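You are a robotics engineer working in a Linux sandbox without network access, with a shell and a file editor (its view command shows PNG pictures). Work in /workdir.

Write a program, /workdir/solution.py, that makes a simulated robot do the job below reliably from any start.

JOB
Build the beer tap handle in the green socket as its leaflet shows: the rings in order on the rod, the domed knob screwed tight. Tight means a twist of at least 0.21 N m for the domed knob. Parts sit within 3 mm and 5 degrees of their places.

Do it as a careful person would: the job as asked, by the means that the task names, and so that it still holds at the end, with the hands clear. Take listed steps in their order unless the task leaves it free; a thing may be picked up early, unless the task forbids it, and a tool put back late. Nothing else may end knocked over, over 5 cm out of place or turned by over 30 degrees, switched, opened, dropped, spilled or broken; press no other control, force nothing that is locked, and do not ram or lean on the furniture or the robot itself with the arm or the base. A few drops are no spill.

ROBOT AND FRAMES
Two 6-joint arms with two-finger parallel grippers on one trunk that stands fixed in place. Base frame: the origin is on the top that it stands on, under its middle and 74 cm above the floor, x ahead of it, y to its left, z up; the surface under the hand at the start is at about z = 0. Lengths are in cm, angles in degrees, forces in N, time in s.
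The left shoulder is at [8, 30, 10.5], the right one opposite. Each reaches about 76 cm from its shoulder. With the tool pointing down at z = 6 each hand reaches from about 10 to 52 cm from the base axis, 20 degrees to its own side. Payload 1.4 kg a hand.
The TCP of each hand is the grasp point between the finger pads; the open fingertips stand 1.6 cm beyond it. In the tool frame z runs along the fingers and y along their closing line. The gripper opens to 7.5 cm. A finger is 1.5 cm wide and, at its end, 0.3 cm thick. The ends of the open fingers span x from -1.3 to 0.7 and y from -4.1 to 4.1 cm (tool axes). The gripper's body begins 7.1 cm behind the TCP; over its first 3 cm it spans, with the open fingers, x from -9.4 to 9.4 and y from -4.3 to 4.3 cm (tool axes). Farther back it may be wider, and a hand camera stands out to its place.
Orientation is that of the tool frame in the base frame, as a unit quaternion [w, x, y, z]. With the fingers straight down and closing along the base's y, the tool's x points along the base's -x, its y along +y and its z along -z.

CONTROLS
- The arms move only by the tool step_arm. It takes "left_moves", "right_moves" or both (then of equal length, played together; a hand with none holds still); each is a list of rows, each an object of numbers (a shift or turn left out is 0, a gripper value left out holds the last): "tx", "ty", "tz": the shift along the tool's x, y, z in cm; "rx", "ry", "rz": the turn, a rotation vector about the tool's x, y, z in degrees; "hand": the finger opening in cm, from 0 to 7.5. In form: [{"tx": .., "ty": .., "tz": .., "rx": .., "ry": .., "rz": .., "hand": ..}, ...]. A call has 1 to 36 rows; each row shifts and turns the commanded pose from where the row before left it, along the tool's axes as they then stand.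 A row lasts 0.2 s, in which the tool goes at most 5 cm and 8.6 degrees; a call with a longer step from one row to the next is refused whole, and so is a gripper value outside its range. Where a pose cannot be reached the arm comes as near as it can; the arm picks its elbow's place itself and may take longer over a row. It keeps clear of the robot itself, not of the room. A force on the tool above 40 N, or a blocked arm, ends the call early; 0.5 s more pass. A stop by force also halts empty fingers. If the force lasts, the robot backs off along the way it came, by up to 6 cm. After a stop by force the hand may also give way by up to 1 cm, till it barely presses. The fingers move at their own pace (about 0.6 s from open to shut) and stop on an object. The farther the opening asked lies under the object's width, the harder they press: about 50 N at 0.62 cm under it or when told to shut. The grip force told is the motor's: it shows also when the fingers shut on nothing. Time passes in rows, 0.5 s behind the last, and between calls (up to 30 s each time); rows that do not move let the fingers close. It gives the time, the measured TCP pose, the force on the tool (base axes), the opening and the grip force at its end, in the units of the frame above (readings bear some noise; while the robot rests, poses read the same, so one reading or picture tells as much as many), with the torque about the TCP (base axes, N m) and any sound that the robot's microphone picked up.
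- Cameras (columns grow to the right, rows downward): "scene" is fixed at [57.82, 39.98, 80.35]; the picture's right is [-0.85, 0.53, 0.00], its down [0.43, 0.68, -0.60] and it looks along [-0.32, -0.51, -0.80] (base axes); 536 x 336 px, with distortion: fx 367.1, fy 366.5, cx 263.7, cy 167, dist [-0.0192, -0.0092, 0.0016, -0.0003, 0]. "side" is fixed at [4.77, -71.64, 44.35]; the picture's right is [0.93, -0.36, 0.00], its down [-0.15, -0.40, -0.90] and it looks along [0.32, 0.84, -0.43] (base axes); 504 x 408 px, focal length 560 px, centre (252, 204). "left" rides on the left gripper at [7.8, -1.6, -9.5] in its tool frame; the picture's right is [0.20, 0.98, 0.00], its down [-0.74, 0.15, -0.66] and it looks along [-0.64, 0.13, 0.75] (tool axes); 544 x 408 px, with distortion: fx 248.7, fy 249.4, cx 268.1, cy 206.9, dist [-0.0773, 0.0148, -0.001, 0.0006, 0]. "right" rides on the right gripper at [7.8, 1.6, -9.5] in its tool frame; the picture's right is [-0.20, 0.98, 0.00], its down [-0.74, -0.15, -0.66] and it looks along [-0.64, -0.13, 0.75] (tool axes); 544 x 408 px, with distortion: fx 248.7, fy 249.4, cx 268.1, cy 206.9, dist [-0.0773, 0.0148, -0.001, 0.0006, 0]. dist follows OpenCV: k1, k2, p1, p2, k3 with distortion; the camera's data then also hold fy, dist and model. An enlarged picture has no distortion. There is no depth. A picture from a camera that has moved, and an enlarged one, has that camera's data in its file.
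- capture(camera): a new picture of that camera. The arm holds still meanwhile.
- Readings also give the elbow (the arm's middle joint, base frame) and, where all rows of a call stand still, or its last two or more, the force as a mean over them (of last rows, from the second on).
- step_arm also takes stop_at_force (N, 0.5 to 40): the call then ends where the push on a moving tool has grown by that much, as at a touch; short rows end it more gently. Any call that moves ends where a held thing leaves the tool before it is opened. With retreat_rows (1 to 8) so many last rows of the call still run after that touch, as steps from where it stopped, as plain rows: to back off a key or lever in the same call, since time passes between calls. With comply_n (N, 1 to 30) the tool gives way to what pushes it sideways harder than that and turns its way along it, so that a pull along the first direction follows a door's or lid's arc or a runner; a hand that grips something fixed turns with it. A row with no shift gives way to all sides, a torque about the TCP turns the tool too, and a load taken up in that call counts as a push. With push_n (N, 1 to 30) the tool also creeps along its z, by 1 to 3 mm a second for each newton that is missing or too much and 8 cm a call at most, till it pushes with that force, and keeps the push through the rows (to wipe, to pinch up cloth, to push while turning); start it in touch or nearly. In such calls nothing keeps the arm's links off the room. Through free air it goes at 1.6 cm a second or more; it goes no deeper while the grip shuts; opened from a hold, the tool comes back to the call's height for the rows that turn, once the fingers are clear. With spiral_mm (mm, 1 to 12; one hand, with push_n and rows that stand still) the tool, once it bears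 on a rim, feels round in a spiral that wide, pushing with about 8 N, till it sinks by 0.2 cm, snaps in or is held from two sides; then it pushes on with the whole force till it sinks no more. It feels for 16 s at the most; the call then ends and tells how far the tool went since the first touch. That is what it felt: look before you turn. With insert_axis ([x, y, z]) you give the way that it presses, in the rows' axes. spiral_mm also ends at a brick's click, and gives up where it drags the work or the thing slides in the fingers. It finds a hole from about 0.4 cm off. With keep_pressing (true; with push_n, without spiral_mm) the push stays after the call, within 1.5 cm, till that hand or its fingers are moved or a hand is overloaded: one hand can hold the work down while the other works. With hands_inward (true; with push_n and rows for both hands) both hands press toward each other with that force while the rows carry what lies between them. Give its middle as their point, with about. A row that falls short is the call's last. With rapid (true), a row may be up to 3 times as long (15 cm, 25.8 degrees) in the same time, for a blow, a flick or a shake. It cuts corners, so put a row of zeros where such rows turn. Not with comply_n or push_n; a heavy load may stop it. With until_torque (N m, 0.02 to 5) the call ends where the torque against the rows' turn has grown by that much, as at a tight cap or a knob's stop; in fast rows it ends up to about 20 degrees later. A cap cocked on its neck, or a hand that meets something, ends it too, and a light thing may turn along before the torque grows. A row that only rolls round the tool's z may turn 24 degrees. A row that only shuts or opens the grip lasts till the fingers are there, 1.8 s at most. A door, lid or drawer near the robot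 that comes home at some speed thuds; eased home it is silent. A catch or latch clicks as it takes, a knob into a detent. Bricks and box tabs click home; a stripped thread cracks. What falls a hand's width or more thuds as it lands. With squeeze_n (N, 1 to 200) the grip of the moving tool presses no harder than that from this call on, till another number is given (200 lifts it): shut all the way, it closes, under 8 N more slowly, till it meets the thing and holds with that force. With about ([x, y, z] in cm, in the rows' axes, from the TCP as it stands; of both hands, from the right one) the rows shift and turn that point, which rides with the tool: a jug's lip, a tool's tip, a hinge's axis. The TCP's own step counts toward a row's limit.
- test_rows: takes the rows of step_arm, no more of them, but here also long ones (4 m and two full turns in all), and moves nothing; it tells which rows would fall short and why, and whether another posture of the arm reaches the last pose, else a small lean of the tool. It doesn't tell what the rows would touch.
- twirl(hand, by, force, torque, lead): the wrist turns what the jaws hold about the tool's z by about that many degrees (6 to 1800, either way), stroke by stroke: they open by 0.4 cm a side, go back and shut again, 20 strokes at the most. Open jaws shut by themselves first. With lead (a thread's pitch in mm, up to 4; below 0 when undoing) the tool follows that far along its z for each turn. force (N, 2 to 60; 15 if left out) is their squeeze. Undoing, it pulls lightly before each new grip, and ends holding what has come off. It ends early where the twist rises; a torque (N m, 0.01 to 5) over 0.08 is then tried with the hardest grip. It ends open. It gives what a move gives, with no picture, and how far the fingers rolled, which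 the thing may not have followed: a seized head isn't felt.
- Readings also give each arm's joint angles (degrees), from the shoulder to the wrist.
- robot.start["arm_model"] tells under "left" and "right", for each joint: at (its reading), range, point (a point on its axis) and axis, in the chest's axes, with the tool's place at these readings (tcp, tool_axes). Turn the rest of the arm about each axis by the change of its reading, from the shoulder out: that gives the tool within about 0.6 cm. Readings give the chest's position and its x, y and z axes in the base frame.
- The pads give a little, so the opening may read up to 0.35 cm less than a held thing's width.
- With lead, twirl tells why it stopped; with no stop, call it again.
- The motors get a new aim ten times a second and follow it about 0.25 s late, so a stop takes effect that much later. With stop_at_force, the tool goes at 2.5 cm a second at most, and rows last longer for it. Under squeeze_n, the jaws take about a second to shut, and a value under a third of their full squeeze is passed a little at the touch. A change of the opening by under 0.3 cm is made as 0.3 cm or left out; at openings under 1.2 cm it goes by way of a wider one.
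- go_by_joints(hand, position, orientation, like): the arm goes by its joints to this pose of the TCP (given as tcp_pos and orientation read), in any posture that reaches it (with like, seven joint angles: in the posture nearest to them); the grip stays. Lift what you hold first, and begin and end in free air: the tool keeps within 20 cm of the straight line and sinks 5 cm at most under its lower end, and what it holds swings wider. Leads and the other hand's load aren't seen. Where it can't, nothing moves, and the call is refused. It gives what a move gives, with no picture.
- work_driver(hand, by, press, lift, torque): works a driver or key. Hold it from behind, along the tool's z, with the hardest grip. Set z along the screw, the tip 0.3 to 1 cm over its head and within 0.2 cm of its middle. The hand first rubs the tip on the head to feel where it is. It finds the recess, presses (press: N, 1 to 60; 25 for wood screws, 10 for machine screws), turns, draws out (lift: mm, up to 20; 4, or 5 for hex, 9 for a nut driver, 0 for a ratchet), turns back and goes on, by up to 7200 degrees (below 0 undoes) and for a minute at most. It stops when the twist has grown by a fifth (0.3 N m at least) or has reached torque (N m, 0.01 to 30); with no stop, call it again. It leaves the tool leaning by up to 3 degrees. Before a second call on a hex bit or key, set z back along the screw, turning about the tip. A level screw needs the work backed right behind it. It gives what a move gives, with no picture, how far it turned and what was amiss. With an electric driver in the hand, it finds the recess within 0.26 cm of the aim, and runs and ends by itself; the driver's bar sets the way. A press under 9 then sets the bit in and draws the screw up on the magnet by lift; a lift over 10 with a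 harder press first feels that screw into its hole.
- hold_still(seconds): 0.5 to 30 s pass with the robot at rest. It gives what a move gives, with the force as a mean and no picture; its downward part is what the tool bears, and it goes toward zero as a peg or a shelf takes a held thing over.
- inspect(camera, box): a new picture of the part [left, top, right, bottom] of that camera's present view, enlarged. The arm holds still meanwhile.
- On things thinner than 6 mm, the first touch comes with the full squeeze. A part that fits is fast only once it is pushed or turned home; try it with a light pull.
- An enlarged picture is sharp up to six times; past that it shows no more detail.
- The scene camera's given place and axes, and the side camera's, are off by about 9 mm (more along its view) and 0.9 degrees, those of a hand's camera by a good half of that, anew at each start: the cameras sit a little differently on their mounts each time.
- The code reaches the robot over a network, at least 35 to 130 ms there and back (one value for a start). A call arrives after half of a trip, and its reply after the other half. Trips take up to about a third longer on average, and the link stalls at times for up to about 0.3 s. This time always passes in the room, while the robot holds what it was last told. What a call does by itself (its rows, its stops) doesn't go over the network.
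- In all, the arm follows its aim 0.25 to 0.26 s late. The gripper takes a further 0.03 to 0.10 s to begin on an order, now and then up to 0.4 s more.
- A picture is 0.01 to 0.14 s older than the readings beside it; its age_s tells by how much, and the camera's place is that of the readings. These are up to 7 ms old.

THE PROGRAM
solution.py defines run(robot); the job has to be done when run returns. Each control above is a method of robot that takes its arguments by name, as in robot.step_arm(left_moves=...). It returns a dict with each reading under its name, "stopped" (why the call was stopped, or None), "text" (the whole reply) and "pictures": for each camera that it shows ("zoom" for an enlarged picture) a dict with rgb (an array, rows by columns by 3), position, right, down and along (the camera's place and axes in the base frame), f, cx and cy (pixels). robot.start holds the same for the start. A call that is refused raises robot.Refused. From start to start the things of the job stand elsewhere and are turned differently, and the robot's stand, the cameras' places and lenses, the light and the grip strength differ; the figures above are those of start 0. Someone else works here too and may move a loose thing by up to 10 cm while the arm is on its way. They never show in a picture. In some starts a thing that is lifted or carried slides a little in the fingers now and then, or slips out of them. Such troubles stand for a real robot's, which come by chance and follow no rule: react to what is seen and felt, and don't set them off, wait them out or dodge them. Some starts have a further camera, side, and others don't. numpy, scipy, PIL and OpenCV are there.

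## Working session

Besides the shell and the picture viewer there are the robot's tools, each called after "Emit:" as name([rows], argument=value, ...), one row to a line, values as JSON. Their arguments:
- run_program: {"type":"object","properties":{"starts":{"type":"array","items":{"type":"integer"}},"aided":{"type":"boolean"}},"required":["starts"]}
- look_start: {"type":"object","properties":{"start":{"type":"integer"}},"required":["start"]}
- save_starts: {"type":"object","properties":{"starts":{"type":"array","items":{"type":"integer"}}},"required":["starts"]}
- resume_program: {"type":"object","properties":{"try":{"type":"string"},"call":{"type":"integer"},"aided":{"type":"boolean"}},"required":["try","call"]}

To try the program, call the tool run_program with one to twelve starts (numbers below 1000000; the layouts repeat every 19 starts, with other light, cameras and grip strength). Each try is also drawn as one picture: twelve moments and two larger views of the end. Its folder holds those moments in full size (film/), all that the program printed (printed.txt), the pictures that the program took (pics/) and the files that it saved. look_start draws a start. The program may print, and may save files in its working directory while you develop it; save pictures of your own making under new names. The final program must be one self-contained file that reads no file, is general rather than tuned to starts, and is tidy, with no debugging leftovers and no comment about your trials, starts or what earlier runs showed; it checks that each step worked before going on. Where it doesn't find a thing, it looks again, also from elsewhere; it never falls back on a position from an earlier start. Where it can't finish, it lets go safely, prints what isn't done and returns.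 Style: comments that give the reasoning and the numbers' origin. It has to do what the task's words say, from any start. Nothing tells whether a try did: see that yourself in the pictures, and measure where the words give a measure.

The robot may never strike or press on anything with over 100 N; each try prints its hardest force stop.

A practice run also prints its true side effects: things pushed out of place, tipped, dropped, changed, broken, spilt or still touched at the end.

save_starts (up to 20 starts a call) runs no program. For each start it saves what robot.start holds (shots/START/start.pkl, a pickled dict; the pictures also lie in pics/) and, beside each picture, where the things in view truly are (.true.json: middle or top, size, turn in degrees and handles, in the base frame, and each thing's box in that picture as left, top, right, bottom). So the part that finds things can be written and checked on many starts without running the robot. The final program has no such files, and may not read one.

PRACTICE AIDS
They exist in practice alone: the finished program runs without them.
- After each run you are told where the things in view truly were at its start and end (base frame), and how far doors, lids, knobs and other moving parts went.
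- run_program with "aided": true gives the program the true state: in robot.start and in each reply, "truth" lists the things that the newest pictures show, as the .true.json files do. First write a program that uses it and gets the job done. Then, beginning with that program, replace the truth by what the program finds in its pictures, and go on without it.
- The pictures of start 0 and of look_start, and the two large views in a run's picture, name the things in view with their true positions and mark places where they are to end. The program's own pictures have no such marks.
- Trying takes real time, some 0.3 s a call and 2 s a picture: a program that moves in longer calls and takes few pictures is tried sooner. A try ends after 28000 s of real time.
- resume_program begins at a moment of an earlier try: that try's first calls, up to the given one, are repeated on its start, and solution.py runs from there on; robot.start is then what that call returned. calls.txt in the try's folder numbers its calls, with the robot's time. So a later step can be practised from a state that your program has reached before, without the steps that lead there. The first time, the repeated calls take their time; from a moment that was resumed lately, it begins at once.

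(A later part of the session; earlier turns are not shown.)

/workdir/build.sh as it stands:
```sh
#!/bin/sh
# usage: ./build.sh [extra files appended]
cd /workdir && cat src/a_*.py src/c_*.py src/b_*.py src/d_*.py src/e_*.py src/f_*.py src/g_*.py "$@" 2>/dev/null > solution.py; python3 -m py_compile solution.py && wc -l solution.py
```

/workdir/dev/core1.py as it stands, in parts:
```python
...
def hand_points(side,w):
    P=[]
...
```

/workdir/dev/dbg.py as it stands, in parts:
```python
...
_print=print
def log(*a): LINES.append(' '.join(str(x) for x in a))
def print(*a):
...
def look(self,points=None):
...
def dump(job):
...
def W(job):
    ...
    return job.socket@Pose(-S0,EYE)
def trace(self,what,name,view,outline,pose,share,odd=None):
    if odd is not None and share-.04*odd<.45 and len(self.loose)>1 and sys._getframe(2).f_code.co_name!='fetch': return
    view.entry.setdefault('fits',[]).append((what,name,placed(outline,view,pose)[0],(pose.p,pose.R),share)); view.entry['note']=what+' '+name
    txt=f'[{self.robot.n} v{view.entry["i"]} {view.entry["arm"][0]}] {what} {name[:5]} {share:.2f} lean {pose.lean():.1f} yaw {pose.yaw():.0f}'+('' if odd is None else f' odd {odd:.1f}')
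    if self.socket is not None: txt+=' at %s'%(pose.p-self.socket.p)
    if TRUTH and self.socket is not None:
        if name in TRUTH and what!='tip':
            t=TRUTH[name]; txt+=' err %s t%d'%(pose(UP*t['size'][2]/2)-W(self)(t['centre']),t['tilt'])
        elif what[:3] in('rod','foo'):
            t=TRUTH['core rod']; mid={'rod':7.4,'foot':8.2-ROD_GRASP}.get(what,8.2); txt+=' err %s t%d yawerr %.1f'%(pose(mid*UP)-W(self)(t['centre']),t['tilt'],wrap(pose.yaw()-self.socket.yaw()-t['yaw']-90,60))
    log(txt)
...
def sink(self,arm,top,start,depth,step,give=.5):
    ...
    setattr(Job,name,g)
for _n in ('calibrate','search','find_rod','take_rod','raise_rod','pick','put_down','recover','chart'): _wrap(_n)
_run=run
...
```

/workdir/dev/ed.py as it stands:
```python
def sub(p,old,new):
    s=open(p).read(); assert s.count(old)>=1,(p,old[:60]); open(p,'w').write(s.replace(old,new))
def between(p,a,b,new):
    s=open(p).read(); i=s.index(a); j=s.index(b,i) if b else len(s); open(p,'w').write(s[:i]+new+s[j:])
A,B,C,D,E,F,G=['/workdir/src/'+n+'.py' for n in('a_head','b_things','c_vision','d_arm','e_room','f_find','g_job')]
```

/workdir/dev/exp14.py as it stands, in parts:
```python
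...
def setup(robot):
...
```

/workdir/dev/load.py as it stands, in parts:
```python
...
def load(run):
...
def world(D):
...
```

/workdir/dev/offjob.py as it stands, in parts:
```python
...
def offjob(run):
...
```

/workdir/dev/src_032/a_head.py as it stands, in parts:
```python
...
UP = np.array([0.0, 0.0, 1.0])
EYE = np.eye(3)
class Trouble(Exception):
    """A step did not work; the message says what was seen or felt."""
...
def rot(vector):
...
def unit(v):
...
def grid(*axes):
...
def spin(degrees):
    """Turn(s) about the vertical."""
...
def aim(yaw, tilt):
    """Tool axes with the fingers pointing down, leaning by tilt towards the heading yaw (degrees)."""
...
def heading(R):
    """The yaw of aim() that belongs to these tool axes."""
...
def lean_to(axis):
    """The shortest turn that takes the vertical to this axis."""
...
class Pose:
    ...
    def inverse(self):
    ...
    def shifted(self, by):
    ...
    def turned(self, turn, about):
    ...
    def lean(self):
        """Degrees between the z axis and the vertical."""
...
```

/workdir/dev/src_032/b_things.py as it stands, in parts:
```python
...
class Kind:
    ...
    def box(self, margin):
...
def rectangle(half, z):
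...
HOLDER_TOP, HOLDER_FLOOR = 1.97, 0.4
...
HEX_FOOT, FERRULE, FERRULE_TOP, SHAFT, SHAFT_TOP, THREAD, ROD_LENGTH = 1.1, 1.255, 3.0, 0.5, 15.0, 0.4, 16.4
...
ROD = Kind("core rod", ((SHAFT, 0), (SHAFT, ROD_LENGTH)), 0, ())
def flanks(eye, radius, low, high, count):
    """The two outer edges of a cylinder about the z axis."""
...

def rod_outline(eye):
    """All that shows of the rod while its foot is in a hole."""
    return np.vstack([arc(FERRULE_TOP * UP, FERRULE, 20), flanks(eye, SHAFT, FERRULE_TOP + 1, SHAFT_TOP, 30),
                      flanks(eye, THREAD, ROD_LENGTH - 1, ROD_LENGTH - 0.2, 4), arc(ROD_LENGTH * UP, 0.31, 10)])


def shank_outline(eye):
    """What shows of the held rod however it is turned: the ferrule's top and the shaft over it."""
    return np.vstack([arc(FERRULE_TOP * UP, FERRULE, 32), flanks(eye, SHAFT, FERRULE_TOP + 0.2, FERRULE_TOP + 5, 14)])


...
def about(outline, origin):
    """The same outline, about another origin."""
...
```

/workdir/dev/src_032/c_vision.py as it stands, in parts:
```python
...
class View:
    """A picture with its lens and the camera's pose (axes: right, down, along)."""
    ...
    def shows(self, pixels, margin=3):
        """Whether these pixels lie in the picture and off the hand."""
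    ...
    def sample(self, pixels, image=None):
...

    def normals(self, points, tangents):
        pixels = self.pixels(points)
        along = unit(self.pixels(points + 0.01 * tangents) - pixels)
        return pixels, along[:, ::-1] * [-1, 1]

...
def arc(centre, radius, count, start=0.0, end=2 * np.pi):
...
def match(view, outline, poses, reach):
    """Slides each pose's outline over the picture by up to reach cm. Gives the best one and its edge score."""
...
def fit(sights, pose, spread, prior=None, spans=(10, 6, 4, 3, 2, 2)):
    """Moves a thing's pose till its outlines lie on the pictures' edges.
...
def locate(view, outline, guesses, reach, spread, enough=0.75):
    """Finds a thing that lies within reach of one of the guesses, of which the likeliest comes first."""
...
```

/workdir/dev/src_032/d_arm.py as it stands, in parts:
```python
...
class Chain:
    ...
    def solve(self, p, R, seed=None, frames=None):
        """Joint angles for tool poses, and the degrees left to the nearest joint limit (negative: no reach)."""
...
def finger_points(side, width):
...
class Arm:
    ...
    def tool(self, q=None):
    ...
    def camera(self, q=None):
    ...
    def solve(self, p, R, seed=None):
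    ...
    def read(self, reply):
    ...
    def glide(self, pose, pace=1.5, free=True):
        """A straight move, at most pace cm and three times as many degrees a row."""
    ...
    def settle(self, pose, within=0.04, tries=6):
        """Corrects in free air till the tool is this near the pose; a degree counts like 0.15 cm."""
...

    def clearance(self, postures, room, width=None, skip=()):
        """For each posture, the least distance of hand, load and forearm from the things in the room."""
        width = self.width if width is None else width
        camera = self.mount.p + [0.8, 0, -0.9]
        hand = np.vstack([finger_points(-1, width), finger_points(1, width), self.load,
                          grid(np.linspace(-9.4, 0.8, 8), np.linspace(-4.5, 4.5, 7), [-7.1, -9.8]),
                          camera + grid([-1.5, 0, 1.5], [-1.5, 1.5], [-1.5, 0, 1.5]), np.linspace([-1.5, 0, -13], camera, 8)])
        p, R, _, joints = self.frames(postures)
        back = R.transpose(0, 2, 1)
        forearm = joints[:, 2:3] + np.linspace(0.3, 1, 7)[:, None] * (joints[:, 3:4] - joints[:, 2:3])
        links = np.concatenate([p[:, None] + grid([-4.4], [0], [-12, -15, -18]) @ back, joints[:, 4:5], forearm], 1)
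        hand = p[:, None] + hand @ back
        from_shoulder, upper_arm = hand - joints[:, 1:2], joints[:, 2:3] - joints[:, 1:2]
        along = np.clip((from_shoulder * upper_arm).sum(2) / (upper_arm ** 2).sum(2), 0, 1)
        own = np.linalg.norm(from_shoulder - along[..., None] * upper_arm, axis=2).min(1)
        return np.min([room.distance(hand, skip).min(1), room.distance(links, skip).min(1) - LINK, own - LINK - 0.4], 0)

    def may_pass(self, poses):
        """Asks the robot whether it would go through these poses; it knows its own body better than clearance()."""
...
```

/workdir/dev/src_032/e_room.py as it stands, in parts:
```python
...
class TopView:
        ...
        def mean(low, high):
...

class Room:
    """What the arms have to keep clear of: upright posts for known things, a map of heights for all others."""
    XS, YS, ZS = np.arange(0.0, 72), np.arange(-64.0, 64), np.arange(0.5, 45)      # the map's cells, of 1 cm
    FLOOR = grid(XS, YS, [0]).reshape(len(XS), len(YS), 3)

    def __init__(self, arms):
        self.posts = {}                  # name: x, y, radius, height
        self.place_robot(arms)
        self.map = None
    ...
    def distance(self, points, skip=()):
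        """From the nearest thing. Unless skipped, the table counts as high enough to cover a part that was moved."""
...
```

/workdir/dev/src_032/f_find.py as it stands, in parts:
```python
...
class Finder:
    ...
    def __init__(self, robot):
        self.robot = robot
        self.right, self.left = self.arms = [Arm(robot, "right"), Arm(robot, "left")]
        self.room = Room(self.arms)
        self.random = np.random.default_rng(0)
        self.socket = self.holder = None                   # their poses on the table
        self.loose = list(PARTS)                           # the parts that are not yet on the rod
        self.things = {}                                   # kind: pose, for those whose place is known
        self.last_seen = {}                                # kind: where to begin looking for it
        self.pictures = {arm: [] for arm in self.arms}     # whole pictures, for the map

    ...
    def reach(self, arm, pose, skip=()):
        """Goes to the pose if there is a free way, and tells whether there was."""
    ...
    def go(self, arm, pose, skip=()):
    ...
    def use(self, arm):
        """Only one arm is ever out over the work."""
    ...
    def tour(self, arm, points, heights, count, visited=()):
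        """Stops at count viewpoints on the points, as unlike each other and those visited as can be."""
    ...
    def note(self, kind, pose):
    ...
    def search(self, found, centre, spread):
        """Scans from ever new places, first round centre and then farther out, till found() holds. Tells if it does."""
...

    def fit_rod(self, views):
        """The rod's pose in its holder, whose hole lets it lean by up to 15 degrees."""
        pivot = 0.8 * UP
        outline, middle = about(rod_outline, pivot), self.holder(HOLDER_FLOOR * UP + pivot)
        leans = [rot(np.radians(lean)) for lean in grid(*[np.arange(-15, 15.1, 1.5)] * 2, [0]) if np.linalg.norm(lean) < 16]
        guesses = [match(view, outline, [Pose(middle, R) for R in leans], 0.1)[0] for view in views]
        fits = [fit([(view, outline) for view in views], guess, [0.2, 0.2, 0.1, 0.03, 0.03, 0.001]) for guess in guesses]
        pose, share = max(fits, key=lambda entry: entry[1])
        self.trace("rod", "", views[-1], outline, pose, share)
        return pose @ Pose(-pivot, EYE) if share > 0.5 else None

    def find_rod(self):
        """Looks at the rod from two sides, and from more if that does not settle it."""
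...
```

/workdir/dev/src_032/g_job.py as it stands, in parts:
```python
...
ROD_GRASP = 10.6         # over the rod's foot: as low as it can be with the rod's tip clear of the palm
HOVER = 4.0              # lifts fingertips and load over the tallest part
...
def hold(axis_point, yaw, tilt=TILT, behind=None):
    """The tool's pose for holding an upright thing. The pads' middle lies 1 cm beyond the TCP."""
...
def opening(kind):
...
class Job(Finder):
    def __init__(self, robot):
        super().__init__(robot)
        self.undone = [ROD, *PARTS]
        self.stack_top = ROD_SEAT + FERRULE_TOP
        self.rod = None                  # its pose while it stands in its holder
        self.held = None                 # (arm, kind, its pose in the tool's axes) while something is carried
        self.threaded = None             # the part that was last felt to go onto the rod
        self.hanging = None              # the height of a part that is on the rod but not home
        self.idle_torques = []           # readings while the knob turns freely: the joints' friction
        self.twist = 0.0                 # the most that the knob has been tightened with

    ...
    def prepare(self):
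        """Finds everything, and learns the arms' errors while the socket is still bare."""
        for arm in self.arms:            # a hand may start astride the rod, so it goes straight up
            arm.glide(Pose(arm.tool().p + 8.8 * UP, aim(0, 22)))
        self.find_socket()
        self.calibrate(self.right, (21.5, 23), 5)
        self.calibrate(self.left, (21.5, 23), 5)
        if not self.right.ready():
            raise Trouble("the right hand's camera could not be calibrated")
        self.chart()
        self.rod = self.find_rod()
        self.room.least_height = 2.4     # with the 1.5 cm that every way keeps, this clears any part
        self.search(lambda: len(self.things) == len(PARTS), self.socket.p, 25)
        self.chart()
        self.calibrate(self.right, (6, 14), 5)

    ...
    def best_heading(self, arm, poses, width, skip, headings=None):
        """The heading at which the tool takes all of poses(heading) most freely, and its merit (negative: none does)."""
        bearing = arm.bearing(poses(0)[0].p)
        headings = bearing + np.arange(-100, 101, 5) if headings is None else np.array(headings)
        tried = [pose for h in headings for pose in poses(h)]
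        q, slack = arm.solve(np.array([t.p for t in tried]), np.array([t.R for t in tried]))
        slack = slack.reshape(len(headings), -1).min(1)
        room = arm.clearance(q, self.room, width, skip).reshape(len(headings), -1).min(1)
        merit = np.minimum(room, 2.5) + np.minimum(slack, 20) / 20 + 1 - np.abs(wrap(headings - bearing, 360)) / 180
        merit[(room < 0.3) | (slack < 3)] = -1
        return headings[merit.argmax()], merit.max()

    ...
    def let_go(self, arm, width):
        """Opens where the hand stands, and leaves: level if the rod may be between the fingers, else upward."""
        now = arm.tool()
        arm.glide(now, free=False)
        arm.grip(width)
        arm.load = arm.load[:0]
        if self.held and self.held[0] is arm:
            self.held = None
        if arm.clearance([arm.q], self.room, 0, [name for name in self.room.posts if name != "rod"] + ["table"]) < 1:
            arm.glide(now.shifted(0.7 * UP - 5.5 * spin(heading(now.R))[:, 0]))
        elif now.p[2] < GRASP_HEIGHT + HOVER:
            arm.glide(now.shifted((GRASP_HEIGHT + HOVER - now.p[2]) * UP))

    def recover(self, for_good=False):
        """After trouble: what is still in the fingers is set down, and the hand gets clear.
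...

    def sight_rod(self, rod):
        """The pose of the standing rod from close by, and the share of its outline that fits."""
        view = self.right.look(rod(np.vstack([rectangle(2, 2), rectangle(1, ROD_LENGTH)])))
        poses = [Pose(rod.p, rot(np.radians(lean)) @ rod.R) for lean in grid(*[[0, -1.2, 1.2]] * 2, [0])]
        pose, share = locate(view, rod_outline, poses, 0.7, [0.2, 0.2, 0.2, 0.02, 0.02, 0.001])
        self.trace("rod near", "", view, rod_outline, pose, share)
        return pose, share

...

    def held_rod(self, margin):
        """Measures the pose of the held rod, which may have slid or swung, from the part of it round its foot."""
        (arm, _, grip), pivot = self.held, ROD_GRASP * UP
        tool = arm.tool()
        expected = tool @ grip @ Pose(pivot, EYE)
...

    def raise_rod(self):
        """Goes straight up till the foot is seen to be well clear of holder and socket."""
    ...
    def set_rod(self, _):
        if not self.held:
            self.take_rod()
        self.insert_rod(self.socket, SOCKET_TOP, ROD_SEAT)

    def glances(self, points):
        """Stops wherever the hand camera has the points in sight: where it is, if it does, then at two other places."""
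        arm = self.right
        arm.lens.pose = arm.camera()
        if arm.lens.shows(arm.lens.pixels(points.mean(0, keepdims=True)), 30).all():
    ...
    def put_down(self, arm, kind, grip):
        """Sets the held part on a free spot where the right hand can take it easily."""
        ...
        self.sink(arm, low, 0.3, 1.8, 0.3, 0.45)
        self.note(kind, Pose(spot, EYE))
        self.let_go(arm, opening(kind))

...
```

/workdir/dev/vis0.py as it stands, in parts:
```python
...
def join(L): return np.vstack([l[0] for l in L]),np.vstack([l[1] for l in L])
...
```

```bash
cd /workdir && cat > /tmp/e3.py <<'EOF'
exec(open('/workdir/dev/ed.py').read())
sub(C,'''    def normals(self, points, tangents):''','''    @functools.cached_property
    def bar_field(self):
        """Per pixel, the doubled direction of a thin bar and how clearly it shows (0 to 1).

        Across a bar the brightness goes up and down; what a mere edge would add, the net change, is taken off.
        """
        gx, gy = (cv2.Sobel(self.log.mean(2), cv2.CV_32F, *order) / 8 for order in ((1, 0), (0, 1)))
        slope = np.hypot(gx, gy) + 1e-6
        sums = cv2.GaussianBlur(np.dstack([(gx * gx - gy * gy) / slope, 2 * gx * gy / slope, gx, gy]), (0, 0), 3)
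        bar = np.maximum(np.linalg.norm(sums[..., :2], axis=2) - np.linalg.norm(sums[..., 2:], axis=2), 0)
        return np.dstack([sums[..., :2], bar / (bar + 0.02)])

    def bars(self, points):
        """At each point: the normal of the plane through the camera and a bar, its clearness, and whether it shows."""
        pixels = self.pixels(points)
        cos, sin, clear = np.moveaxis(self.sample(pixels, self.bar_field), -1, 0)
        across = np.arctan2(sin, cos) / 2
        along = np.stack([-np.sin(across), np.cos(across), 0 * across], -1) @ self.pose.R.T
        return unit(np.cross(points - self.pose.p, along)), clear * self.shows(pixels), self.shows(pixels)

    def normals(self, points, tangents):''')
sub(B,'''def rod_outline(eye):
    """All that shows of the rod while its foot is in a hole."""
    return np.vstack([arc(FERRULE_TOP * UP, FERRULE, 20), flanks(eye, SHAFT, FERRULE_TOP + 1, SHAFT_TOP, 30),
                      flanks(eye, THREAD, ROD_LENGTH - 1, ROD_LENGTH - 0.2, 4), arc(ROD_LENGTH * UP, 0.31, 10)])
''','''def rod_outline(eye):
    """All that shows of the rod while its foot is in a hole."""
    return np.vstack([arc(FERRULE_TOP * UP, FERRULE, 20), flanks(eye, SHAFT, FERRULE_TOP + 1, SHAFT_TOP, 30),
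                      flanks(eye, THREAD, ROD_LENGTH - 1, ROD_LENGTH - 0.2, 4), arc(ROD_LENGTH * UP, 0.31, 10)])


def fallen_outline(eye):
    """The whole rod. However it is rolled, its hex foot looks about 1.03 cm thick to each side."""
    return np.vstack([rod_outline(eye), flanks(eye, FERRULE, 2.1, 2.9, 5), flanks(eye, 1.03, 0.2, 1.8, 6), arc(0 * UP, 1.03, 14)])
''')
sub(E,'''class Room:''','''def new_bars(views, earlier, centre):
    """Middles and directions of bars of the rod's length that the views show and the earlier ones did not, best first."""
    def seen(pictures, points):
        return map(np.array, zip(*[view.bars(points) for view in pictures]))

    def support(points, directions):
        now, before = ((clear * np.exp(-((normals * directions).sum(-1) / 0.15) ** 2)).sum(0) / (shown.sum(0) + 1.5)
                       for normals, clear, shown in (seen(views, points), seen(earlier, points)))
        return now - before - 5 * (points[..., 2] < -0.5)

    cells = centre + grid(*[np.arange(-18, 18, 0.5)] * 2, np.arange(0.7, 14, 0.5)).reshape(72, -1, 3)
    normals, clear, _ = seen(views, cells)
    directions = np.linalg.eigh(np.einsum("v...,v...i,v...j->...ij", clear, normals, normals))[1][..., 0]   # in all planes
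    best = np.argsort(-support(cells, directions).ravel())[:4000]
    directions = directions.reshape(-1, 1, 3)[best]
    lines = cells.reshape(-1, 1, 3)[best] + np.arange(-16, 16.1, 0.5)[:, None] * directions
    scores = ndimage.uniform_filter1d(support(lines, directions), int(ROD_LENGTH / 0.5), 1, mode="constant")
    middles, scores = lines[np.arange(len(best)), scores.argmax(1)], scores.max(1)
    while scores.max() > 0.1:
        middle, direction = middles[scores.argmax()], directions[scores.argmax(), 0]
        scores[np.linalg.norm(np.cross(middles - middle, direction), axis=1) < 1.5] = 0
        yield middle, direction


class Room:''')
between(F,"    def fit_rod(self, views):","    def trace(self","""    def note_rod(self, rod):
        middle, highest = rod(ROD_LENGTH / 2 * UP), max(rod.p[2], rod(ROD_LENGTH * UP)[2])
        self.rod, self.last_seen[ROD] = rod, rod.p * [1, 1, 0]
        self.room.posts["rod"] = (*middle[:2], 1 + np.hypot(*(middle - rod.p)[:2]), highest + 0.3)

    def study_rod(self, outline, guesses, reach, rounds):
        \"\"\"Looks at the rod from two sides, and from more if that does not settle it. Tells if it was near a guess.\"\"\"
        arm, views, middle = self.right, [], ROD_LENGTH / 2 * UP
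        ends = np.vstack([guess([0 * UP, ROD_LENGTH * UP]) for guess in guesses])
        outline, guesses = about(outline, middle), [guess @ Pose(middle, EYE) for guess in guesses]
        for _ in range(rounds):
            views += [arm.look(ends) for _ in self.tour(arm, ends[:2], (21.5, 23), 2, [view.q for view in views])]
            fits = []
            for start in views if len(views) > 1 else ():
                pose, _ = match(start, outline, guesses, reach)
                pose, _ = fit([(view, outline) for view in views], pose, [0.3, 0.3, 0.2, 0.03, 0.03, 0.001])
                # Each camera pose is off by up to some millimetres, so every picture is judged with a shift of its own.
                shares = [locate(view, outline, [pose], 0.6, [0.3, 0.3, 0.2, 0.01, 0.01, 0.001])[1] for view in views]
                fits.append((np.mean(shares), pose))
            share, pose = max(fits, key=lambda entry: entry[0], default=(0, None))
            self.trace("rod", "", views[-1], outline, pose, share)
            if share > 0.55:
                self.note_rod(pose @ Pose(-middle, EYE))
                return True
        return False

    def rod_in_holder(self, rounds):
        \"\"\"Whether the rod is found in its holder, whose hole lets it lean by up to 15 degrees.\"\"\"
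        seat = Pose(self.holder(HOLDER_FLOOR * UP), EYE)
        leans = sorted(grid(*[np.arange(-15, 15.1, 1.5)] * 2, [0]), key=np.linalg.norm)
        guesses = [seat.turned(rot(np.radians(lean)), seat(0.8 * UP)) for lean in leans if np.linalg.norm(lean) < 16]
        return self.study_rod(rod_outline, guesses, 0.1, rounds)

    def find_dropped_rod(self):
        \"\"\"The rod may be back in its holder, or stand, lean or lie anywhere round the place where it was lost.\"\"\"
        arm, centre = self.right, self.last_seen[ROD]
        self.room.posts["rod"] = (*centre[:2], 10, 17)
        if self.rod_in_holder(1):
            return
        views = [arm.look() for offset in grid([5, -9], [-7, 7], [1])
                 for _ in self.tour(arm, centre + offset + rectangle(4, 0), (21.5, 23), 2)]
        for middle, direction in itertools.islice(new_bars(views, self.pictures[arm][:14], centre), 5) if views else ():
            guesses = [Pose(middle + (shift - ROD_LENGTH / 2) * axis, lean_to(axis)) for axis in (direction, -direction)
                       for shift in sorted(np.arange(-3, 3.1, 0.5), key=abs)]
            if self.study_rod(fallen_outline, [guess for guess in guesses if guess.p[2] < 5], 0.7, 2):
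                return
        raise Trouble("the rod was not found again")

""")
sub(F,"        self.socket = self.holder = None                   # their poses on the table\n","        self.socket = self.holder = None                   # their poses on the table\n        self.rod = None                                    # its pose, while it is known to stand or lie free\n")
sub(G,"        self.rod = None                  # its pose while it stands in its holder\n","")
sub(G,"        self.rod = self.find_rod()\n",'''        if not (self.search(lambda: self.holder is not None, self.socket.p, 15) and self.rod_in_holder(4)):
            raise Trouble("the rod was not found in its holder")
''')
sub(G,"bearing + np.arange(-100, 101, 5) if","bearing + np.arange(-135, 136, 5) if")
sub(G,"arm.glide(now.shifted(0.7 * UP - 5.5 * spin(heading(now.R))[:, 0]))","arm.glide(now.shifted(0.7 * UP - 5.5 * unit(now.R[:, 2] * [1, 1, 0])))")
between(G,"    def sight_rod(self, rod):","    def held_rod(",'''    def sight_rod(self, rod, outline=rod_outline):
        """The pose of the rod from close by, and the share of its outline that fits."""
        view = self.right.look(rod(np.vstack([rectangle(2, 2), rectangle(1, ROD_LENGTH)])))
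        poses = [Pose(rod.p, rod.R @ rot(np.radians(lean))) for lean in grid(*[[0, -1.2, 1.2]] * 2, [0])]
        pose, share = locate(view, outline, poses, 0.7, [0.2, 0.2, 0.2, 0.02, 0.02, 0.001])
        self.trace("rod near", "", view, outline, pose, share)
        return pose, share

    def grip_rod(self, rod):
        arm = self.right
        grip, self.last_seen[ROD] = arm.tool().inverse() @ rod, rod.p * [1, 1, 0]
        arm.grip(0)
        if not 0.5 < arm.width < 1.4:
            raise Trouble("the rod is not in the fingers")
        self.held = arm, ROD, grip

    def stand_rod_up(self, rod):
        """Takes the fallen rod from above, the fingers as nearly along it as the table allows, and sets it on its foot."""
        arm, pad, bearing = self.right, rod(ROD_GRASP * UP - UP), np.degrees(np.arctan2(*rod.R[1::-1, 2]))
        self.room.posts.pop("rod")

        def poses(yaw, tilt):            # the rod 7 mm beyond the TCP, as deep as the fingertips reach past it on the table
            return [Pose(pad + rise * UP - 0.7 * aim(yaw, tilt)[:, 2], aim(yaw, tilt)) for rise in (HOVER + 1, 0.6)]

        arm.grip(3.5)
        for turn, tilt in ((0, -27), (180, 35), (0, -20), (180, 27), (0, -10), (180, 20), (0, 0), (0, 10), (0, 20)):
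            hover, above = poses(bearing + turn, tilt)
            swung = np.degrees(np.arccos(-above.R[:, 2] @ rod.R[:, 2]))        # the hand's tilt once the rod is upright
            merit = self.best_heading(arm, lambda yaw: poses(yaw, tilt), 3.5, ["table"], [bearing + turn])[1]
            if swung < 74 and merit > 0 and arm.may_pass([hover, above]) and self.reach(arm, hover):
                break
        else:
            raise Trouble("no free grasp on the fallen rod")
        seen, share = self.sight_rod(rod, fallen_outline)
        above = above.shifted((seen(ROD_GRASP * UP - UP) - pad) * [1, 1, 0] * (share > 0.45))
        arm.glide(above, 1.0)
        arm.settle(above, 0.1, 3)
        self.sink(arm, above, 0.3, 0.9, 0.3, 0.45)
        axis = unit(np.cross(np.cross(above.R[:, 1], rod.R[:, 2]), above.R[:, 1]))     # the pads square it to themselves
        self.grip_rod(Pose(above.p + 0.7 * above.R[:, 2] - 0.6 * UP - (ROD_GRASP - 1) * axis,
                           np.c_[np.cross(above.R[:, 1], axis), above.R[:, 1], axis]))
        arm.glide(hover, 0.7)
        arm.load = self.held[2](np.vstack([ROD.box(0.7), np.outer(np.arange(3, 15, 3), UP)]))
        self.put_down(arm, ROD, self.held[2])

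    def take_rod(self):
        """Grips the standing rod along its lean, and sets it upright."""
        arm, rod, self.rod = self.right, self.rod, None

        def poses(yaw):
            grasp, upright = hold(ROD_GRASP * UP, yaw), Pose(rod(0.8 * UP) - 0.8 * UP, EYE)
            return [rod @ hold(ROD_GRASP * UP, yaw, behind=6), rod @ grasp, upright @ grasp, (upright @ grasp).shifted(6 * UP)]

        yaw, merit = self.best_heading(arm, poses, 5, ["rod"])
        if merit < 0:
            raise Trouble("no free grasp on the rod")
        self.use(arm)
        arm.grip(6.5)
        self.go(arm, poses(yaw)[0])
        rod, share = self.sight_rod(rod)
        if share < 0.45:
            raise Trouble("the rod is not where it was")
        _, grasp, raised, _ = poses(yaw)
        arm.glide(grasp, 1.0)
        arm.settle(grasp, 0.08, 4)
        self.grip_rod(rod)
        arm.glide(raised, 0.5, free=False)

''')
sub(G,'''        if not self.held:
            self.take_rod()
''','''        if not self.held:
            if self.rod is None:
                self.find_dropped_rod()
            if self.rod.lean() > 20:
                fallen, self.rod = self.rod, None
                self.stand_rod_up(fallen)
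            self.take_rod()
''')
sub(G,'''        self.note(kind, Pose(spot, EYE))
        self.let_go(arm, opening(kind))''','''        if kind is ROD:
            self.note_rod(Pose(spot, EYE))
        else:
            self.note(kind, Pose(spot, EYE))
        self.let_go(arm, max(opening(kind), 4.5))''')
EOF
python3 /tmp/e3.py && sed -i "s/'calibrate','search','find_rod','take_rod'/'calibrate','search','rod_in_holder','find_dropped_rod','study_rod','stand_rod_up','take_rod'/; s/mid={'rod':7.4,/mid={'rod':0,/" dev/dbg.py
cat > dev/exp16.py <<'EOF'
exec(open('/workdir/dev/exp14.py').read().split('def run(')[0])
def run(robot):
    j,name=setup(robot); a=j.right; rng=np.random.default_rng(int(name.split('start')[1])+int(open('/workdir/dev/seed').read()))
    D=pickle.load(open(f'/workdir/runs/{name}/log.pkl','rb'))
    for e in D['log']:
        if e['wide'] and e['arm']=='right' and e['n']<int(open('/workdir/dev/call').read()):
            v=View(dict(rgb=e['rgb'],position=e['pose'][0],right=e['pose'][1][:,0],down=e['pose'][1][:,1],along=e['pose'][1][:,2],f=e['f'][0],fy=e['f'][1],cx=e['c'][0]+.5,cy=e['c'][1]+.5,dist=e['dist']))
            v.hidden=np.unpackbits(e['hidden'])[:v.hidden.size].reshape(v.hidden.shape); v.q=e['q']; v.pose=a.camera(v.q); j.pictures[a].append(v)
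    j.room.posts['rod']=(*j.holder.p[:2],1,3)
    try:
      for cycle in range(int(open('/workdir/dev/cycles').read())):
        if name.endswith('103') and cycle==0: base=j.holder.p; j.held=None; a.grip(6.5); now=a.tool(); a.glide(now.shifted(2*UP-6*spin(heading(now.R))[:,0]),2)
        else:
            grip=j.held[2]; base=(j.holder.p if rng.random()<.6 else j.socket.p)+np.r_[rng.normal(0,1.,2),0]
            d=rng.uniform(0,360); L=rot(spin(d)[:,0]*.17)
            def poses(y): return [Pose(base+3.5*UP,L@spin(y-heading(grip.inverse().R)))@grip.inverse()]
            y,m=j.best_heading(a,poses,5,['rod','holder','boss']); j.go(a,poses(y)[0],['rod','holder','boss','table'])
            a.grip(7.5); j.held=None; a.load=a.load[:0]; now=a.tool(); a.glide(now.shifted(2*UP-6*spin(heading(now.R))[:,0]),2.5); j.robot.hold_still(seconds=3)
        j.last_seen[ROD]=base; j.rod=None; j.room.posts['rod']=(*base[:2],3,17)
        for tr in range(3):
            try:
                if j.rod is None: j.find_dropped_rod()
                t=TRUTH['core rod']; print('cycle',cycle,'found lean %.0f/%d'%(j.rod.lean(),t['tilt']),'err',j.rod(8.2*UP)-W(j)(t['centre']),'dir %.0f'%np.degrees(np.arctan2(*j.rod.R[1::-1,2])))
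                if j.rod.lean()>20: f,j.rod=j.rod,None; j.stand_rod_up(f)
                j.take_rod(); j.raise_rod(); print('   in hand'); break
            except Trouble as e: print('   TROUBLE',e,TRUTH['core rod']['tilt']); j.recover()
        if not j.held: break
    except Exception: KEEP.append(traceback.format_exc()[-500:])
    dump(j); _print('\n'.join(KEEP))
EOF
cat > dev/w.sh <<'EOF'
echo 032_start$1 > /workdir/dev/which; echo $2 > /workdir/dev/call; echo ${3:-3} > /workdir/dev/cycles; echo ${4:-0} > /workdir/dev/seed
EOF
./build.sh dev/dbg.py dev/res.py dev/exp16.py; sh dev/w.sh 103 103 3
```

```text
1882 solution.py
```

Emit:
resume_program(try="032_start103", call=103, aided=true)

```text
start 103: the program ran to its end; ended at 225 s after 83 calls; force stops 0; side effects: none; picture: runs/040_start103/film.png
truly, at the start (base frame, cm): core rod middle [38.0, -22.0, 8.6], turned -70.0 degrees; brown foot ring middle [30.5, -19.9, 1.1], turned -110.0 degrees; pale ring middle [17.2, -18.9, 0.8], turned 57.0 degrees; red cone ring middle [48.1, 12.4, 1.2], turned 92.0 degrees; black ring middle [28.3, -30.2, 0.8], turned -145.0 degrees; label barrel middle [17.9, 3.9, 1.5], turned -54.0 degrees; oak shoulder ring middle [17.0, -9.3, 0.8], turned 127.0 degrees; domed knob middle [32.2, 7.3, 1.6], turned 6.0 degrees; wide green sleeve middle [36.5, 24.0, 3.8], turned 90.0 degrees; red sleeve middle [29.5, 33.0, 3.8], turned 90.0 degrees; clamp washer middle [32.5, 46.0, 10.7], turned 90.0 degrees; black thumb nut middle [32.5, 46.0, 12.5], turned -90.0 degrees; worn sleeve middle [32.5, 46.0, 6.2], turned 90.0 degrees; leaflet middle [55.9, -15.7, 13.3], turned -93.0 degrees; leaflet middle [56.9, 46.0, 13.3], turned -90.0 degrees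; pale slat middle [16.9, -45.5, 2.3], turned 0.0 degrees
truly, at the end (base frame, cm): core rod middle [44.2, -22.3, 6.0], turned -68.0 degrees; brown foot ring middle [30.5, -19.9, 1.1], turned -110.0 degrees; pale ring middle [17.2, -18.9, 0.8], turned 57.0 degrees; red cone ring middle [48.1, 12.4, 1.2], turned 92.0 degrees; black ring middle [28.3, -30.2, 0.8], turned -145.0 degrees; label barrel middle [17.9, 3.9, 1.5], turned -54.0 degrees; oak shoulder ring middle [17.0, -9.3, 0.8], turned 127.0 degrees; domed knob middle [32.2, 7.3, 1.6], turned 6.0 degrees; black thumb nut middle [32.5, 46.0, 12.5], turned -90.0 degrees; clamp washer middle [32.5, 46.0, 10.7], turned 90.0 degrees; worn sleeve middle [32.5, 46.0, 6.2], turned 90.0 degrees; red sleeve middle [29.5, 33.0, 3.8], turned 90.0 degrees; wide green sleeve middle [36.5, 24.0, 3.8], turned 90.0 degrees; pale slat middle [16.9, -45.5, 2.3], turned 0.0 degrees; pale slat middle [16.9, -49.8, 2.3], turned 0.0 degrees; leaflet middle [56.9, 46.0, 13.3], turned -90.0 degrees
[34 165s] cycle 0 found lean 60/60 err [-0.13 -0.22  0.15] dir -0
[35 166s]    TROUBLE no free grasp on the fallen rod 60
                           ~^^^^^^^^^^^^^
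  File "solution.py", line 1135, in study_rod
    ends = np.vstack([guess([0 * UP, ROD_LENGTH * UP]) for guess in guesses])
    return _nx.concatenate(arrs, 0, dtype=dtype, casting=casting)
           ~~~~~~~~~~~~~~~^^^^^^^^^^^^^^^^^^^^^^^^^^^^^^^^^^^^^^^
ValueError: need at least one array to concatenate
```

```bash
cd /workdir && cat runs/040_start103/trace.txt | cut -c1-150 | head -30; cat > dev/t53.py <<'EOF'
exec(open('/workdir/dev/offjob.py').read())
j,D=offjob('032_start103'); a=j.right; Wd=world(D)
j.room.posts.pop('rod')
ax=np.array([np.sin(np.radians(60)),0,.5]); rod=Pose(Wd([44.2,-22.3,6.0])-8.2*ax,lean_to(ax))
print('map',[ (z, round(float(np.arange(40,64,.25)[np.argmax(j.room.distance(np.c_[np.arange(40,64,.25),np.full(96,rod.p[1]),np.full(96,z)],['table',*j.room.posts])<0)]),1)) for z in (2,6,10,14,18)], 'tip',rod(16.4*UP))
for g in (9.6,8,6.5):
  for tilt in (-27,-20,-10,0,10,20,30):
    R=aim(0,tilt); p=np.array([rod(g*UP)+r*UP-.7*R[:,2] for r in (5,.6)]); q,s=a.solve(p,R); print(g,tilt,s,a.clearance(q,j.room,3.5,['table']))
EOF
python3 dev/t53.py
```

```text
[2 122s] -- find_dropped_rod
[2 122s] -- rod_in_holder 1
[2 122s] -- study_rod   0 1
[6 v1 r] rod  0.31 lean 8.2 yaw 0 at [  6.54 -12.8    8.57] err [-5.4  -0.74  2.57] t60 yawerr -22.9
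[22 147s] -- study_rod   1 2
[26 v11 r] rod  0.27 lean 34.9 yaw -4 at [-7.06 -5.54  6.8 ] err [-19.     6.52   0.8 ] t60 yawerr -26.9
[30 v13 r] rod  0.36 lean 34.8 yaw -4 at [-7.06 -5.52  6.83] err [-19.     6.54   0.83] t60 yawerr -26.9
[30 159s] -- study_rod   1 2
[34 v15 r] rod  0.72 lean 59.8 yaw 0 at [ 11.82 -12.29   6.15] err [-0.13 -0.22  0.15] t60 yawerr -23.0
>>> [34 165s] cycle 0 found lean 60/60 err [-0.13 -0.22  0.15] dir -0
[34 165s] -- stand_rod_up 
>>> [35 166s]    TROUBLE no free grasp on the fallen rod 60
[35 166s] -- recover
[39 170s] -- find_dropped_rod
[39 170s] -- rod_in_holder 1
[39 170s] -- study_rod   0 1
[43 v17 r] rod  0.35 lean 12.6 yaw 0 at [  4.04 -11.57   8.28] err [-7.91  0.5   2.28] t60 yawerr -22.8
[59 194s] -- study_rod   1 2
[63 v27 r] rod  0.33 lean 65.1 yaw 14 at [ 21.15 -13.38   3.94] err [ 9.21 -1.32 -2.06] t60 yawerr -9.6
[67 v29 r] rod  0.35 lean 64.6 yaw 13 at [ 21.57 -12.61   4.12] err [ 9.63 -0.55 -1.88] t60 yawerr -10.0
[67 207s] -- study_rod   1 2
[71 v31 r] rod  0.13 lean 45.4 yaw 6 at [-10.84 -23.19   9.16] err [-22.79 -11.13   3.16] t60 yawerr -17.1
[75 v33 r] rod  0.14 lean 46.6 yaw 6 at [-10.51 -24.77   8.31] err [-22.45 -12.71   2.31] t60 yawerr -16.9
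[75 216s] -- study_rod   1 2
[79 v35 r] rod  0.34 lean 40.3 yaw 7 at [ -5.89 -17.35   3.13] err [-17.83  -5.29  -2.87] t60 yawerr -15.7
[83 v37 r] rod  0.22 lean 40.5 yaw 8 at [ -5.96 -17.31   3.31] err [-17.91  -5.25  -2.69] t60 yawerr -15.6
[83 225s] -- study_rod   1 2
map [(2, 48.0), (6, 50.0), (10, 52.5), (14, 55.0), (18, 57.0)] tip [ 52.77 -23.33  10.1 ]
9.6 -27 [-99. -99.] [-2.78 -4.8 ]
9.6 -20 [-99. -99.] [-1.8  -4.65]
9.6 -10 [-99.    -7.26] [-0.6  -2.73]
9.6 0 [-0.65 10.86] [ 0.05 -0.6 ]
9.6 10 [15.93 26.17] [ 1.86 -0.05]
9.6 20 [30.82 40.72] [3.68 1.66]
9.6 30 [45.26 55.18] [4.29 1.87]
8 -27 [-99. -99.] [-2.97 -4.8 ]
8 -20 [-99.   -26.83] [-1.9 -4.8]
8 -10 [-13.56  -0.64] [-0.6  -1.94]
8 0 [ 4.53 15.04] [ 0.94 -0.6 ]
8 10 [19.45 29.39] [2.59 0.7 ]
8 20 [33.51 43.35] [4.51 2.63]
8 30 [47.38 57.38] [5.14 2.76]
6.5 -27 [-99. -99.] [-3.14 -4.8 ]
6.5 -20 [-99.   -12.56] [-2.29 -4.71]
6.5 -10 [-6.77  4.15] [ 0.35 -1.52]
6.5 0 [ 8.53 18.54] [ 1.61 -0.59]
6.5 10 [22.42 32.2 ] [3.44 1.05]
6.5 20 [35.84 45.68] [5.33 3.08]
6.5 30 [49.23 59.34] [5.73 3.18]
```

```bash
cd /workdir && cat > dev/t54.py <<'EOF'
exec(open('/workdir/dev/offjob.py').read())
import os
def nb(views, earlier, centre, mode, k, room):
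    def seen(pictures, points): return map(np.array, zip(*[view.bars(points) for view in pictures]))
    def one(pics,points,directions,drop):
        normals, clear, shown=seen(pics,points); w=clear * np.exp(-((normals * directions).sum(-1) / 0.15) ** 2)
        return np.sort(w,0)[:len(w)-drop].sum(0)/(shown.sum(0)+k)
    def support(points, directions): return one(views,points,directions,mode)-one(earlier,points,directions,0 if mode<2 else 1) - 5 * (points[..., 2] < -0.5)-(.2*(room.distance(points,['table',*room.posts])<-.5) if room else 0)
    cells = centre + grid(*[np.arange(-18, 18, 0.5)] * 2, np.arange(0.7, 14, 0.5)).reshape(72, -1, 3)
    normals, clear, _ = seen(views, cells)
    directions = np.linalg.eigh(np.einsum("v...,v...i,v...j->...ij", clear, normals, normals))[1][..., 0]
    best = np.argsort(-support(cells, directions).ravel())[:6000]
    directions = directions.reshape(-1, 1, 3)[best]
    lines = cells.reshape(-1, 1, 3)[best] + np.arange(-16, 16.1, 0.5)[:, None] * directions
    scores = ndimage.uniform_filter1d(support(lines, directions), int(ROD_LENGTH / 0.5), 1, mode="constant")
    middles, scores = lines[np.arange(len(best)), scores.argmax(1)], scores.max(1)
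    scores[middles[:,2]-8.2*np.abs(directions[:,0,2])>4.5]=0
    for _ in range(6):
        i=scores.argmax(); middle, direction = middles[i], directions[i, 0]; s=scores[i]
        scores[np.linalg.norm(np.cross(middles - middle, direction), axis=1) < 1.5] = -9
        yield middle, direction, s
SETS=[]
for run in sorted(glob.glob('runs/03[3-6]_*')+glob.glob('runs/04*')):
    run=run[5:]; D=load(run); j,D0=offjob('032_'+run[4:]); old=[v for v in D0['views'] if v.e['wide'] and v.e['arm']=='right' and v.e['n']<80][:14]
    for v in old: v.pose=j.right.camera(v.q)
    groups=[[]]
    for v in D['views']:
        if v.e['wide']: groups[-1].append(v)
        elif groups[-1]: groups.append([])
    for V in groups:
        if len(V)>=5:
            tr=world(D0)(V[-1].e['truth']['core rod']['centre']); c=V[0].e.get('base',np.r_[D['posts']['holder'][:2],0])
            SETS.append((run,V,old,c,tr,j.room))
for mode,k,rm in eval(sys.argv[1]):
    out=[]
    for run,V,old,c,tr,room in SETS:
        L=list(nb(V,old,c,mode,k,room if rm else None)); good=[np.linalg.norm(np.cross(m-tr,d))<1 and np.linalg.norm(m-tr)<3.3 for m,d,s in L]
        bad=[s for m,d,s in L if np.linalg.norm(np.cross(m-tr,d))>3.5]
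        out.append('%s:%.2f/%.2f'%(good.index(True),L[good.index(True)][2],max(bad,default=0)) if any(good) else '-')
    print(mode,k,rm,*out)
EOF
python3 dev/t54.py "[(0,1.5,0),(0,4,0),(1,1.5,0),(2,1.5,0),(1,4,0),(1,1.5,1),(2,1.5,1),(2,0.5,1)]"
```

```text
0 1.5 0 0:0.35/0.24 0:0.40/0.33 0:0.45/0.28 0:0.30/0.19 1:0.34/0.42 5:0.32/0.37
0 4 0 0:0.27/0.17 0:0.30/0.22 0:0.35/0.17 0:0.23/0.14 1:0.26/0.28 3:0.25/0.25
1 1.5 0 0:0.27/0.15 0:0.31/0.00 0:0.37/0.13 0:0.23/0.09 1:0.27/0.28 4:0.22/0.23
2 1.5 0 0:0.22/0.10 0:0.23/0.00 0:0.29/0.11 0:0.18/0.06 0:0.22/0.18 0:0.22/0.20
1 4 0 0:0.21/0.11 0:0.23/0.15 0:0.28/0.10 0:0.18/0.06 0:0.21/0.19 2:0.17/0.16
1 1.5 1 0:0.27/0.11 0:0.31/0.00 0:0.37/0.13 0:0.23/0.09 1:0.27/0.28 0:0.26/0.23
2 1.5 1 0:0.21/0.07 0:0.23/0.00 0:0.29/0.10 0:0.18/0.06 0:0.22/0.18 0:0.22/0.20
2 0.5 1 0:0.24/0.08 0:0.26/0.00 0:0.33/0.11 0:0.20/0.07 0:0.25/0.20 0:0.24/0.22
```

```bash
cd /workdir && cat > /tmp/e4.py <<'EOF'
exec(open('/workdir/dev/ed.py').read())
between(E,"    def seen(pictures, points):","    cells = centre + grid(*[np.arange(-18",'''    def seen(pictures, points):
        return map(np.array, zip(*[view.bars(points) for view in pictures]))

    def agreement(pictures, points, directions, spare):
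        normals, clear, shown = seen(pictures, points)
        votes = np.sort(clear * np.exp(-((normals * directions).sum(-1) / 0.15) ** 2), 0)
        return votes[:-spare].sum(0) / (shown.sum(0) + 1.5)

    def support(points, directions):     # any two pictures agree on some line, so the two best votes do not count
        return agreement(views, points, directions, 2) - agreement(earlier, points, directions, 1) - 5 * (points[..., 2] < -0.5)

''')
sub(E,"[:4000]","[:6000]")
sub(E,"    while scores.max() > 0.1:","    scores[middles[:, 2] - ROD_LENGTH / 2 * np.abs(directions[:, 0, 2]) > 4.5] = 0      # one end has to rest on something\n    while scores.max() > 0.06:")
sub(F,"rectangle(4, 0), (21.5, 23), 2)]","rectangle(4, 0), (21.5, 23), 3)]")
sub(F,"if self.study_rod(fallen_outline, [guess for guess in guesses if guess.p[2] < 5], 0.7, 2):","if self.study_rod(fallen_outline, guesses, 0.7, 2):")
sub(F,"            self.trace(\"rod\", \"\", views[-1], outline, pose, share)\n            if share > 0.55:\n                self.note_rod","            if pose: self.trace(\"rod\", \"\", views[-1], outline, pose, share)\n            if share > 0.55:\n                self.note_rod")
sub(D,'''    def clearance(self, postures, room, width=None, skip=()):
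        """For each posture, the least distance of hand, load and forearm from the things in the room."""
        width = self.width if width is None else width
        camera = self.mount.p + [0.8, 0, -0.9]
        hand = np.vstack([finger_points(-1, width), finger_points(1, width), self.load,
                          grid(np.linspace(-9.4, 0.8, 8), np.linspace(-4.5, 4.5, 7), [-7.1, -9.8]),
                          camera + grid([-1.5, 0, 1.5], [-1.5, 1.5], [-1.5, 0, 1.5]), np.linspace([-1.5, 0, -13], camera, 8)])
''','''    def hand_points(self, width):
        """Points on the fingers, the gripper's body and the camera with its bracket, in the tool's axes."""
        camera = self.mount.p + [0.8, 0, -0.9]
        return np.vstack([finger_points(-1, width), finger_points(1, width),
                          grid(np.linspace(-9.4, 0.8, 8), np.linspace(-4.5, 4.5, 7), [-7.1, -9.8]),
                          camera + grid([-1.5, 0, 1.5], [-1.5, 1.5], [-1.5, 0, 1.5]), np.linspace([-1.5, 0, -13], camera, 8)])

    def clearance(self, postures, room, width=None, skip=()):
        """For each posture, the least distance of hand, load and forearm from the things in the room."""
        hand = np.vstack([self.hand_points(self.width if width is None else width), self.load])
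''')
between(G,"    def stand_rod_up(self, rod):","    def take_rod(self):",'''    def fallen_grasps(self, rod):
        """Free grasps from above on the fallen rod. The best leaves the hand highest over the table once the rod stands."""
        arm, grasps = self.right, []
        for along, turn, tilt in grid([ROD_GRASP - 1, ROD_GRASP - 2.4], [0, 180], np.arange(-30, 36, 5)):
            R = aim(np.degrees(np.arctan2(*rod.R[1::-1, 2])) + turn, tilt)
            grasp = Pose(rod(along * UP) - 0.7 * R[:, 2], R)       # as deep as the fingertips reach past it on the table
            q, slack = arm.solve(grasp.p + np.outer([0.3, HOVER + 1], UP), R)
            height = (rod.inverse() @ grasp)(arm.hand_points(1))[:, 2].min()
            if slack.min() > 3 and height > 0.7 and arm.clearance(q, self.room, 3.5, ["table"]).min() > 0.3:
                if grasp(arm.hand_points(3.5)[arm.hand_points(3.5)[:, 2] < -2])[:, 2].min() > 1:
                    grasps.append((height, grasp))
        return [grasp for _, grasp in sorted(grasps, key=lambda entry: -entry[0])]

    def stand_rod_up(self):
        """Sets the fallen rod on its foot, from where it can be taken in the way that its insertion needs."""
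        arm, rod, self.rod = self.right, self.rod, None
        self.room.posts.pop("rod")
        arm.grip(3.5)
        for grasp in self.fallen_grasps(rod):
            hover = grasp.shifted((HOVER + 1) * UP)
            if arm.may_pass([hover, grasp]) and self.reach(arm, hover):
                break
        else:
            raise Trouble("no free grasp on the fallen rod")
        seen, share = self.sight_rod(rod, fallen_outline)
        sideways = (seen(ROD_GRASP * UP) - rod(ROD_GRASP * UP)) @ grasp.R[:, 1] * (share > 0.45) * grasp.R[:, 1]
        above = grasp.shifted(sideways + 0.6 * UP)
        arm.glide(above, 1.0)
        arm.settle(above, 0.1, 3)
        self.sink(arm, above, 0.3, 0.9, 0.3, 0.45)
        self.grip_rod(Pose(rod.p + sideways, np.c_[np.cross(grasp.R[:, 1], rod.R[:, 2]), grasp.R[:, 1], rod.R[:, 2]]))
        arm.glide(hover, 0.7)
        arm.load = self.held[2](np.vstack([ROD.box(0.7), np.outer(np.arange(3, 15, 3), UP)]))
        self.put_down(arm, ROD, self.held[2])

''')
sub(G,"""                fallen, self.rod = self.rod, None
                self.stand_rod_up(fallen)
""","                self.stand_rod_up()\n")
sub(G,"arm.glide(now.shifted(0.7 * UP - 5.5 * unit(now.R[:, 2] * [1, 1, 0])))","ahead = spin(heading(now.R))[:, 0]\n            arm.glide(now.shifted(0.7 * UP - np.copysign(5.5, ahead @ now.R[:, 2]) * ahead))")
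sub('/workdir/dev/exp16.py',"f,j.rod=j.rod,None; j.stand_rod_up(f)","j.stand_rod_up()")
EOF
python3 /tmp/e4.py; ./build.sh dev/dbg.py dev/res.py dev/exp16.py; sh dev/w.sh 103 103 3
```

```text
1895 solution.py
```

Emit:
resume_program(try="032_start103", call=103, aided=true)

```text
start 103: the program ran to its end; ended at 472 s after 270 calls; force stops 0; side effects: none; picture: runs/041_start103/film.png
truly, at the start (base frame, cm): core rod middle [38.0, -22.0, 8.6], turned -70.0 degrees; brown foot ring middle [30.5, -19.9, 1.1], turned -110.0 degrees; pale ring middle [17.2, -18.9, 0.8], turned 57.0 degrees; red cone ring middle [48.1, 12.4, 1.2], turned 92.0 degrees; black ring middle [28.3, -30.2, 0.8], turned -145.0 degrees; label barrel middle [17.9, 3.9, 1.5], turned -54.0 degrees; oak shoulder ring middle [17.0, -9.3, 0.8], turned 127.0 degrees; domed knob middle [32.2, 7.3, 1.6], turned 6.0 degrees; wide green sleeve middle [36.5, 24.0, 3.8], turned 90.0 degrees; red sleeve middle [29.5, 33.0, 3.8], turned 90.0 degrees; clamp washer middle [32.5, 46.0, 10.7], turned 90.0 degrees; black thumb nut middle [32.5, 46.0, 12.5], turned -90.0 degrees; worn sleeve middle [32.5, 46.0, 6.2], turned 90.0 degrees; leaflet middle [55.9, -15.7, 13.3], turned -93.0 degrees; leaflet middle [56.9, 46.0, 13.3], turned -90.0 degrees; pale slat middle [16.9, -45.5, 2.3], turned 0.0 degrees
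truly, at the end (base frame, cm): core rod middle [25.2, -23.5, 0.9], turned -91.0 degrees; brown foot ring middle [28.5, -19.2, 1.1], turned -139.0 degrees; pale ring middle [17.2, -18.9, 0.8], turned 57.0 degrees; red cone ring middle [48.1, 12.4, 1.2], turned 92.0 degrees; black ring middle [28.3, -30.2, 0.8], turned -145.0 degrees; label barrel middle [17.9, 3.9, 1.5], turned -54.0 degrees; oak shoulder ring middle [17.0, -9.3, 0.8], turned 127.0 degrees; domed knob middle [32.2, 7.3, 1.6], turned 6.0 degrees; black thumb nut middle [32.5, 46.0, 12.5], turned -90.0 degrees; clamp washer middle [32.5, 46.0, 10.7], turned 90.0 degrees; worn sleeve middle [32.5, 46.0, 6.2], turned 90.0 degrees; red sleeve middle [29.5, 33.0, 3.8], turned 90.0 degrees; wide green sleeve middle [36.5, 24.0, 3.8], turned 90.0 degrees; leaflet middle [56.9, 46.0, 13.3], turned -90.0 degrees; leaflet middle [56.0, -15.6, 13.3], turned -92.0 degrees
[34 165s] cycle 0 found lean 59/60 err [-0.11  0.09  0.04] dir 0
[64 202s]    in hand
[128 289s]    TROUBLE the rod was not found again 94
[200 382s]    TROUBLE the rod was not found again 94
[266 468s]    TROUBLE the rod was not found again 94
```

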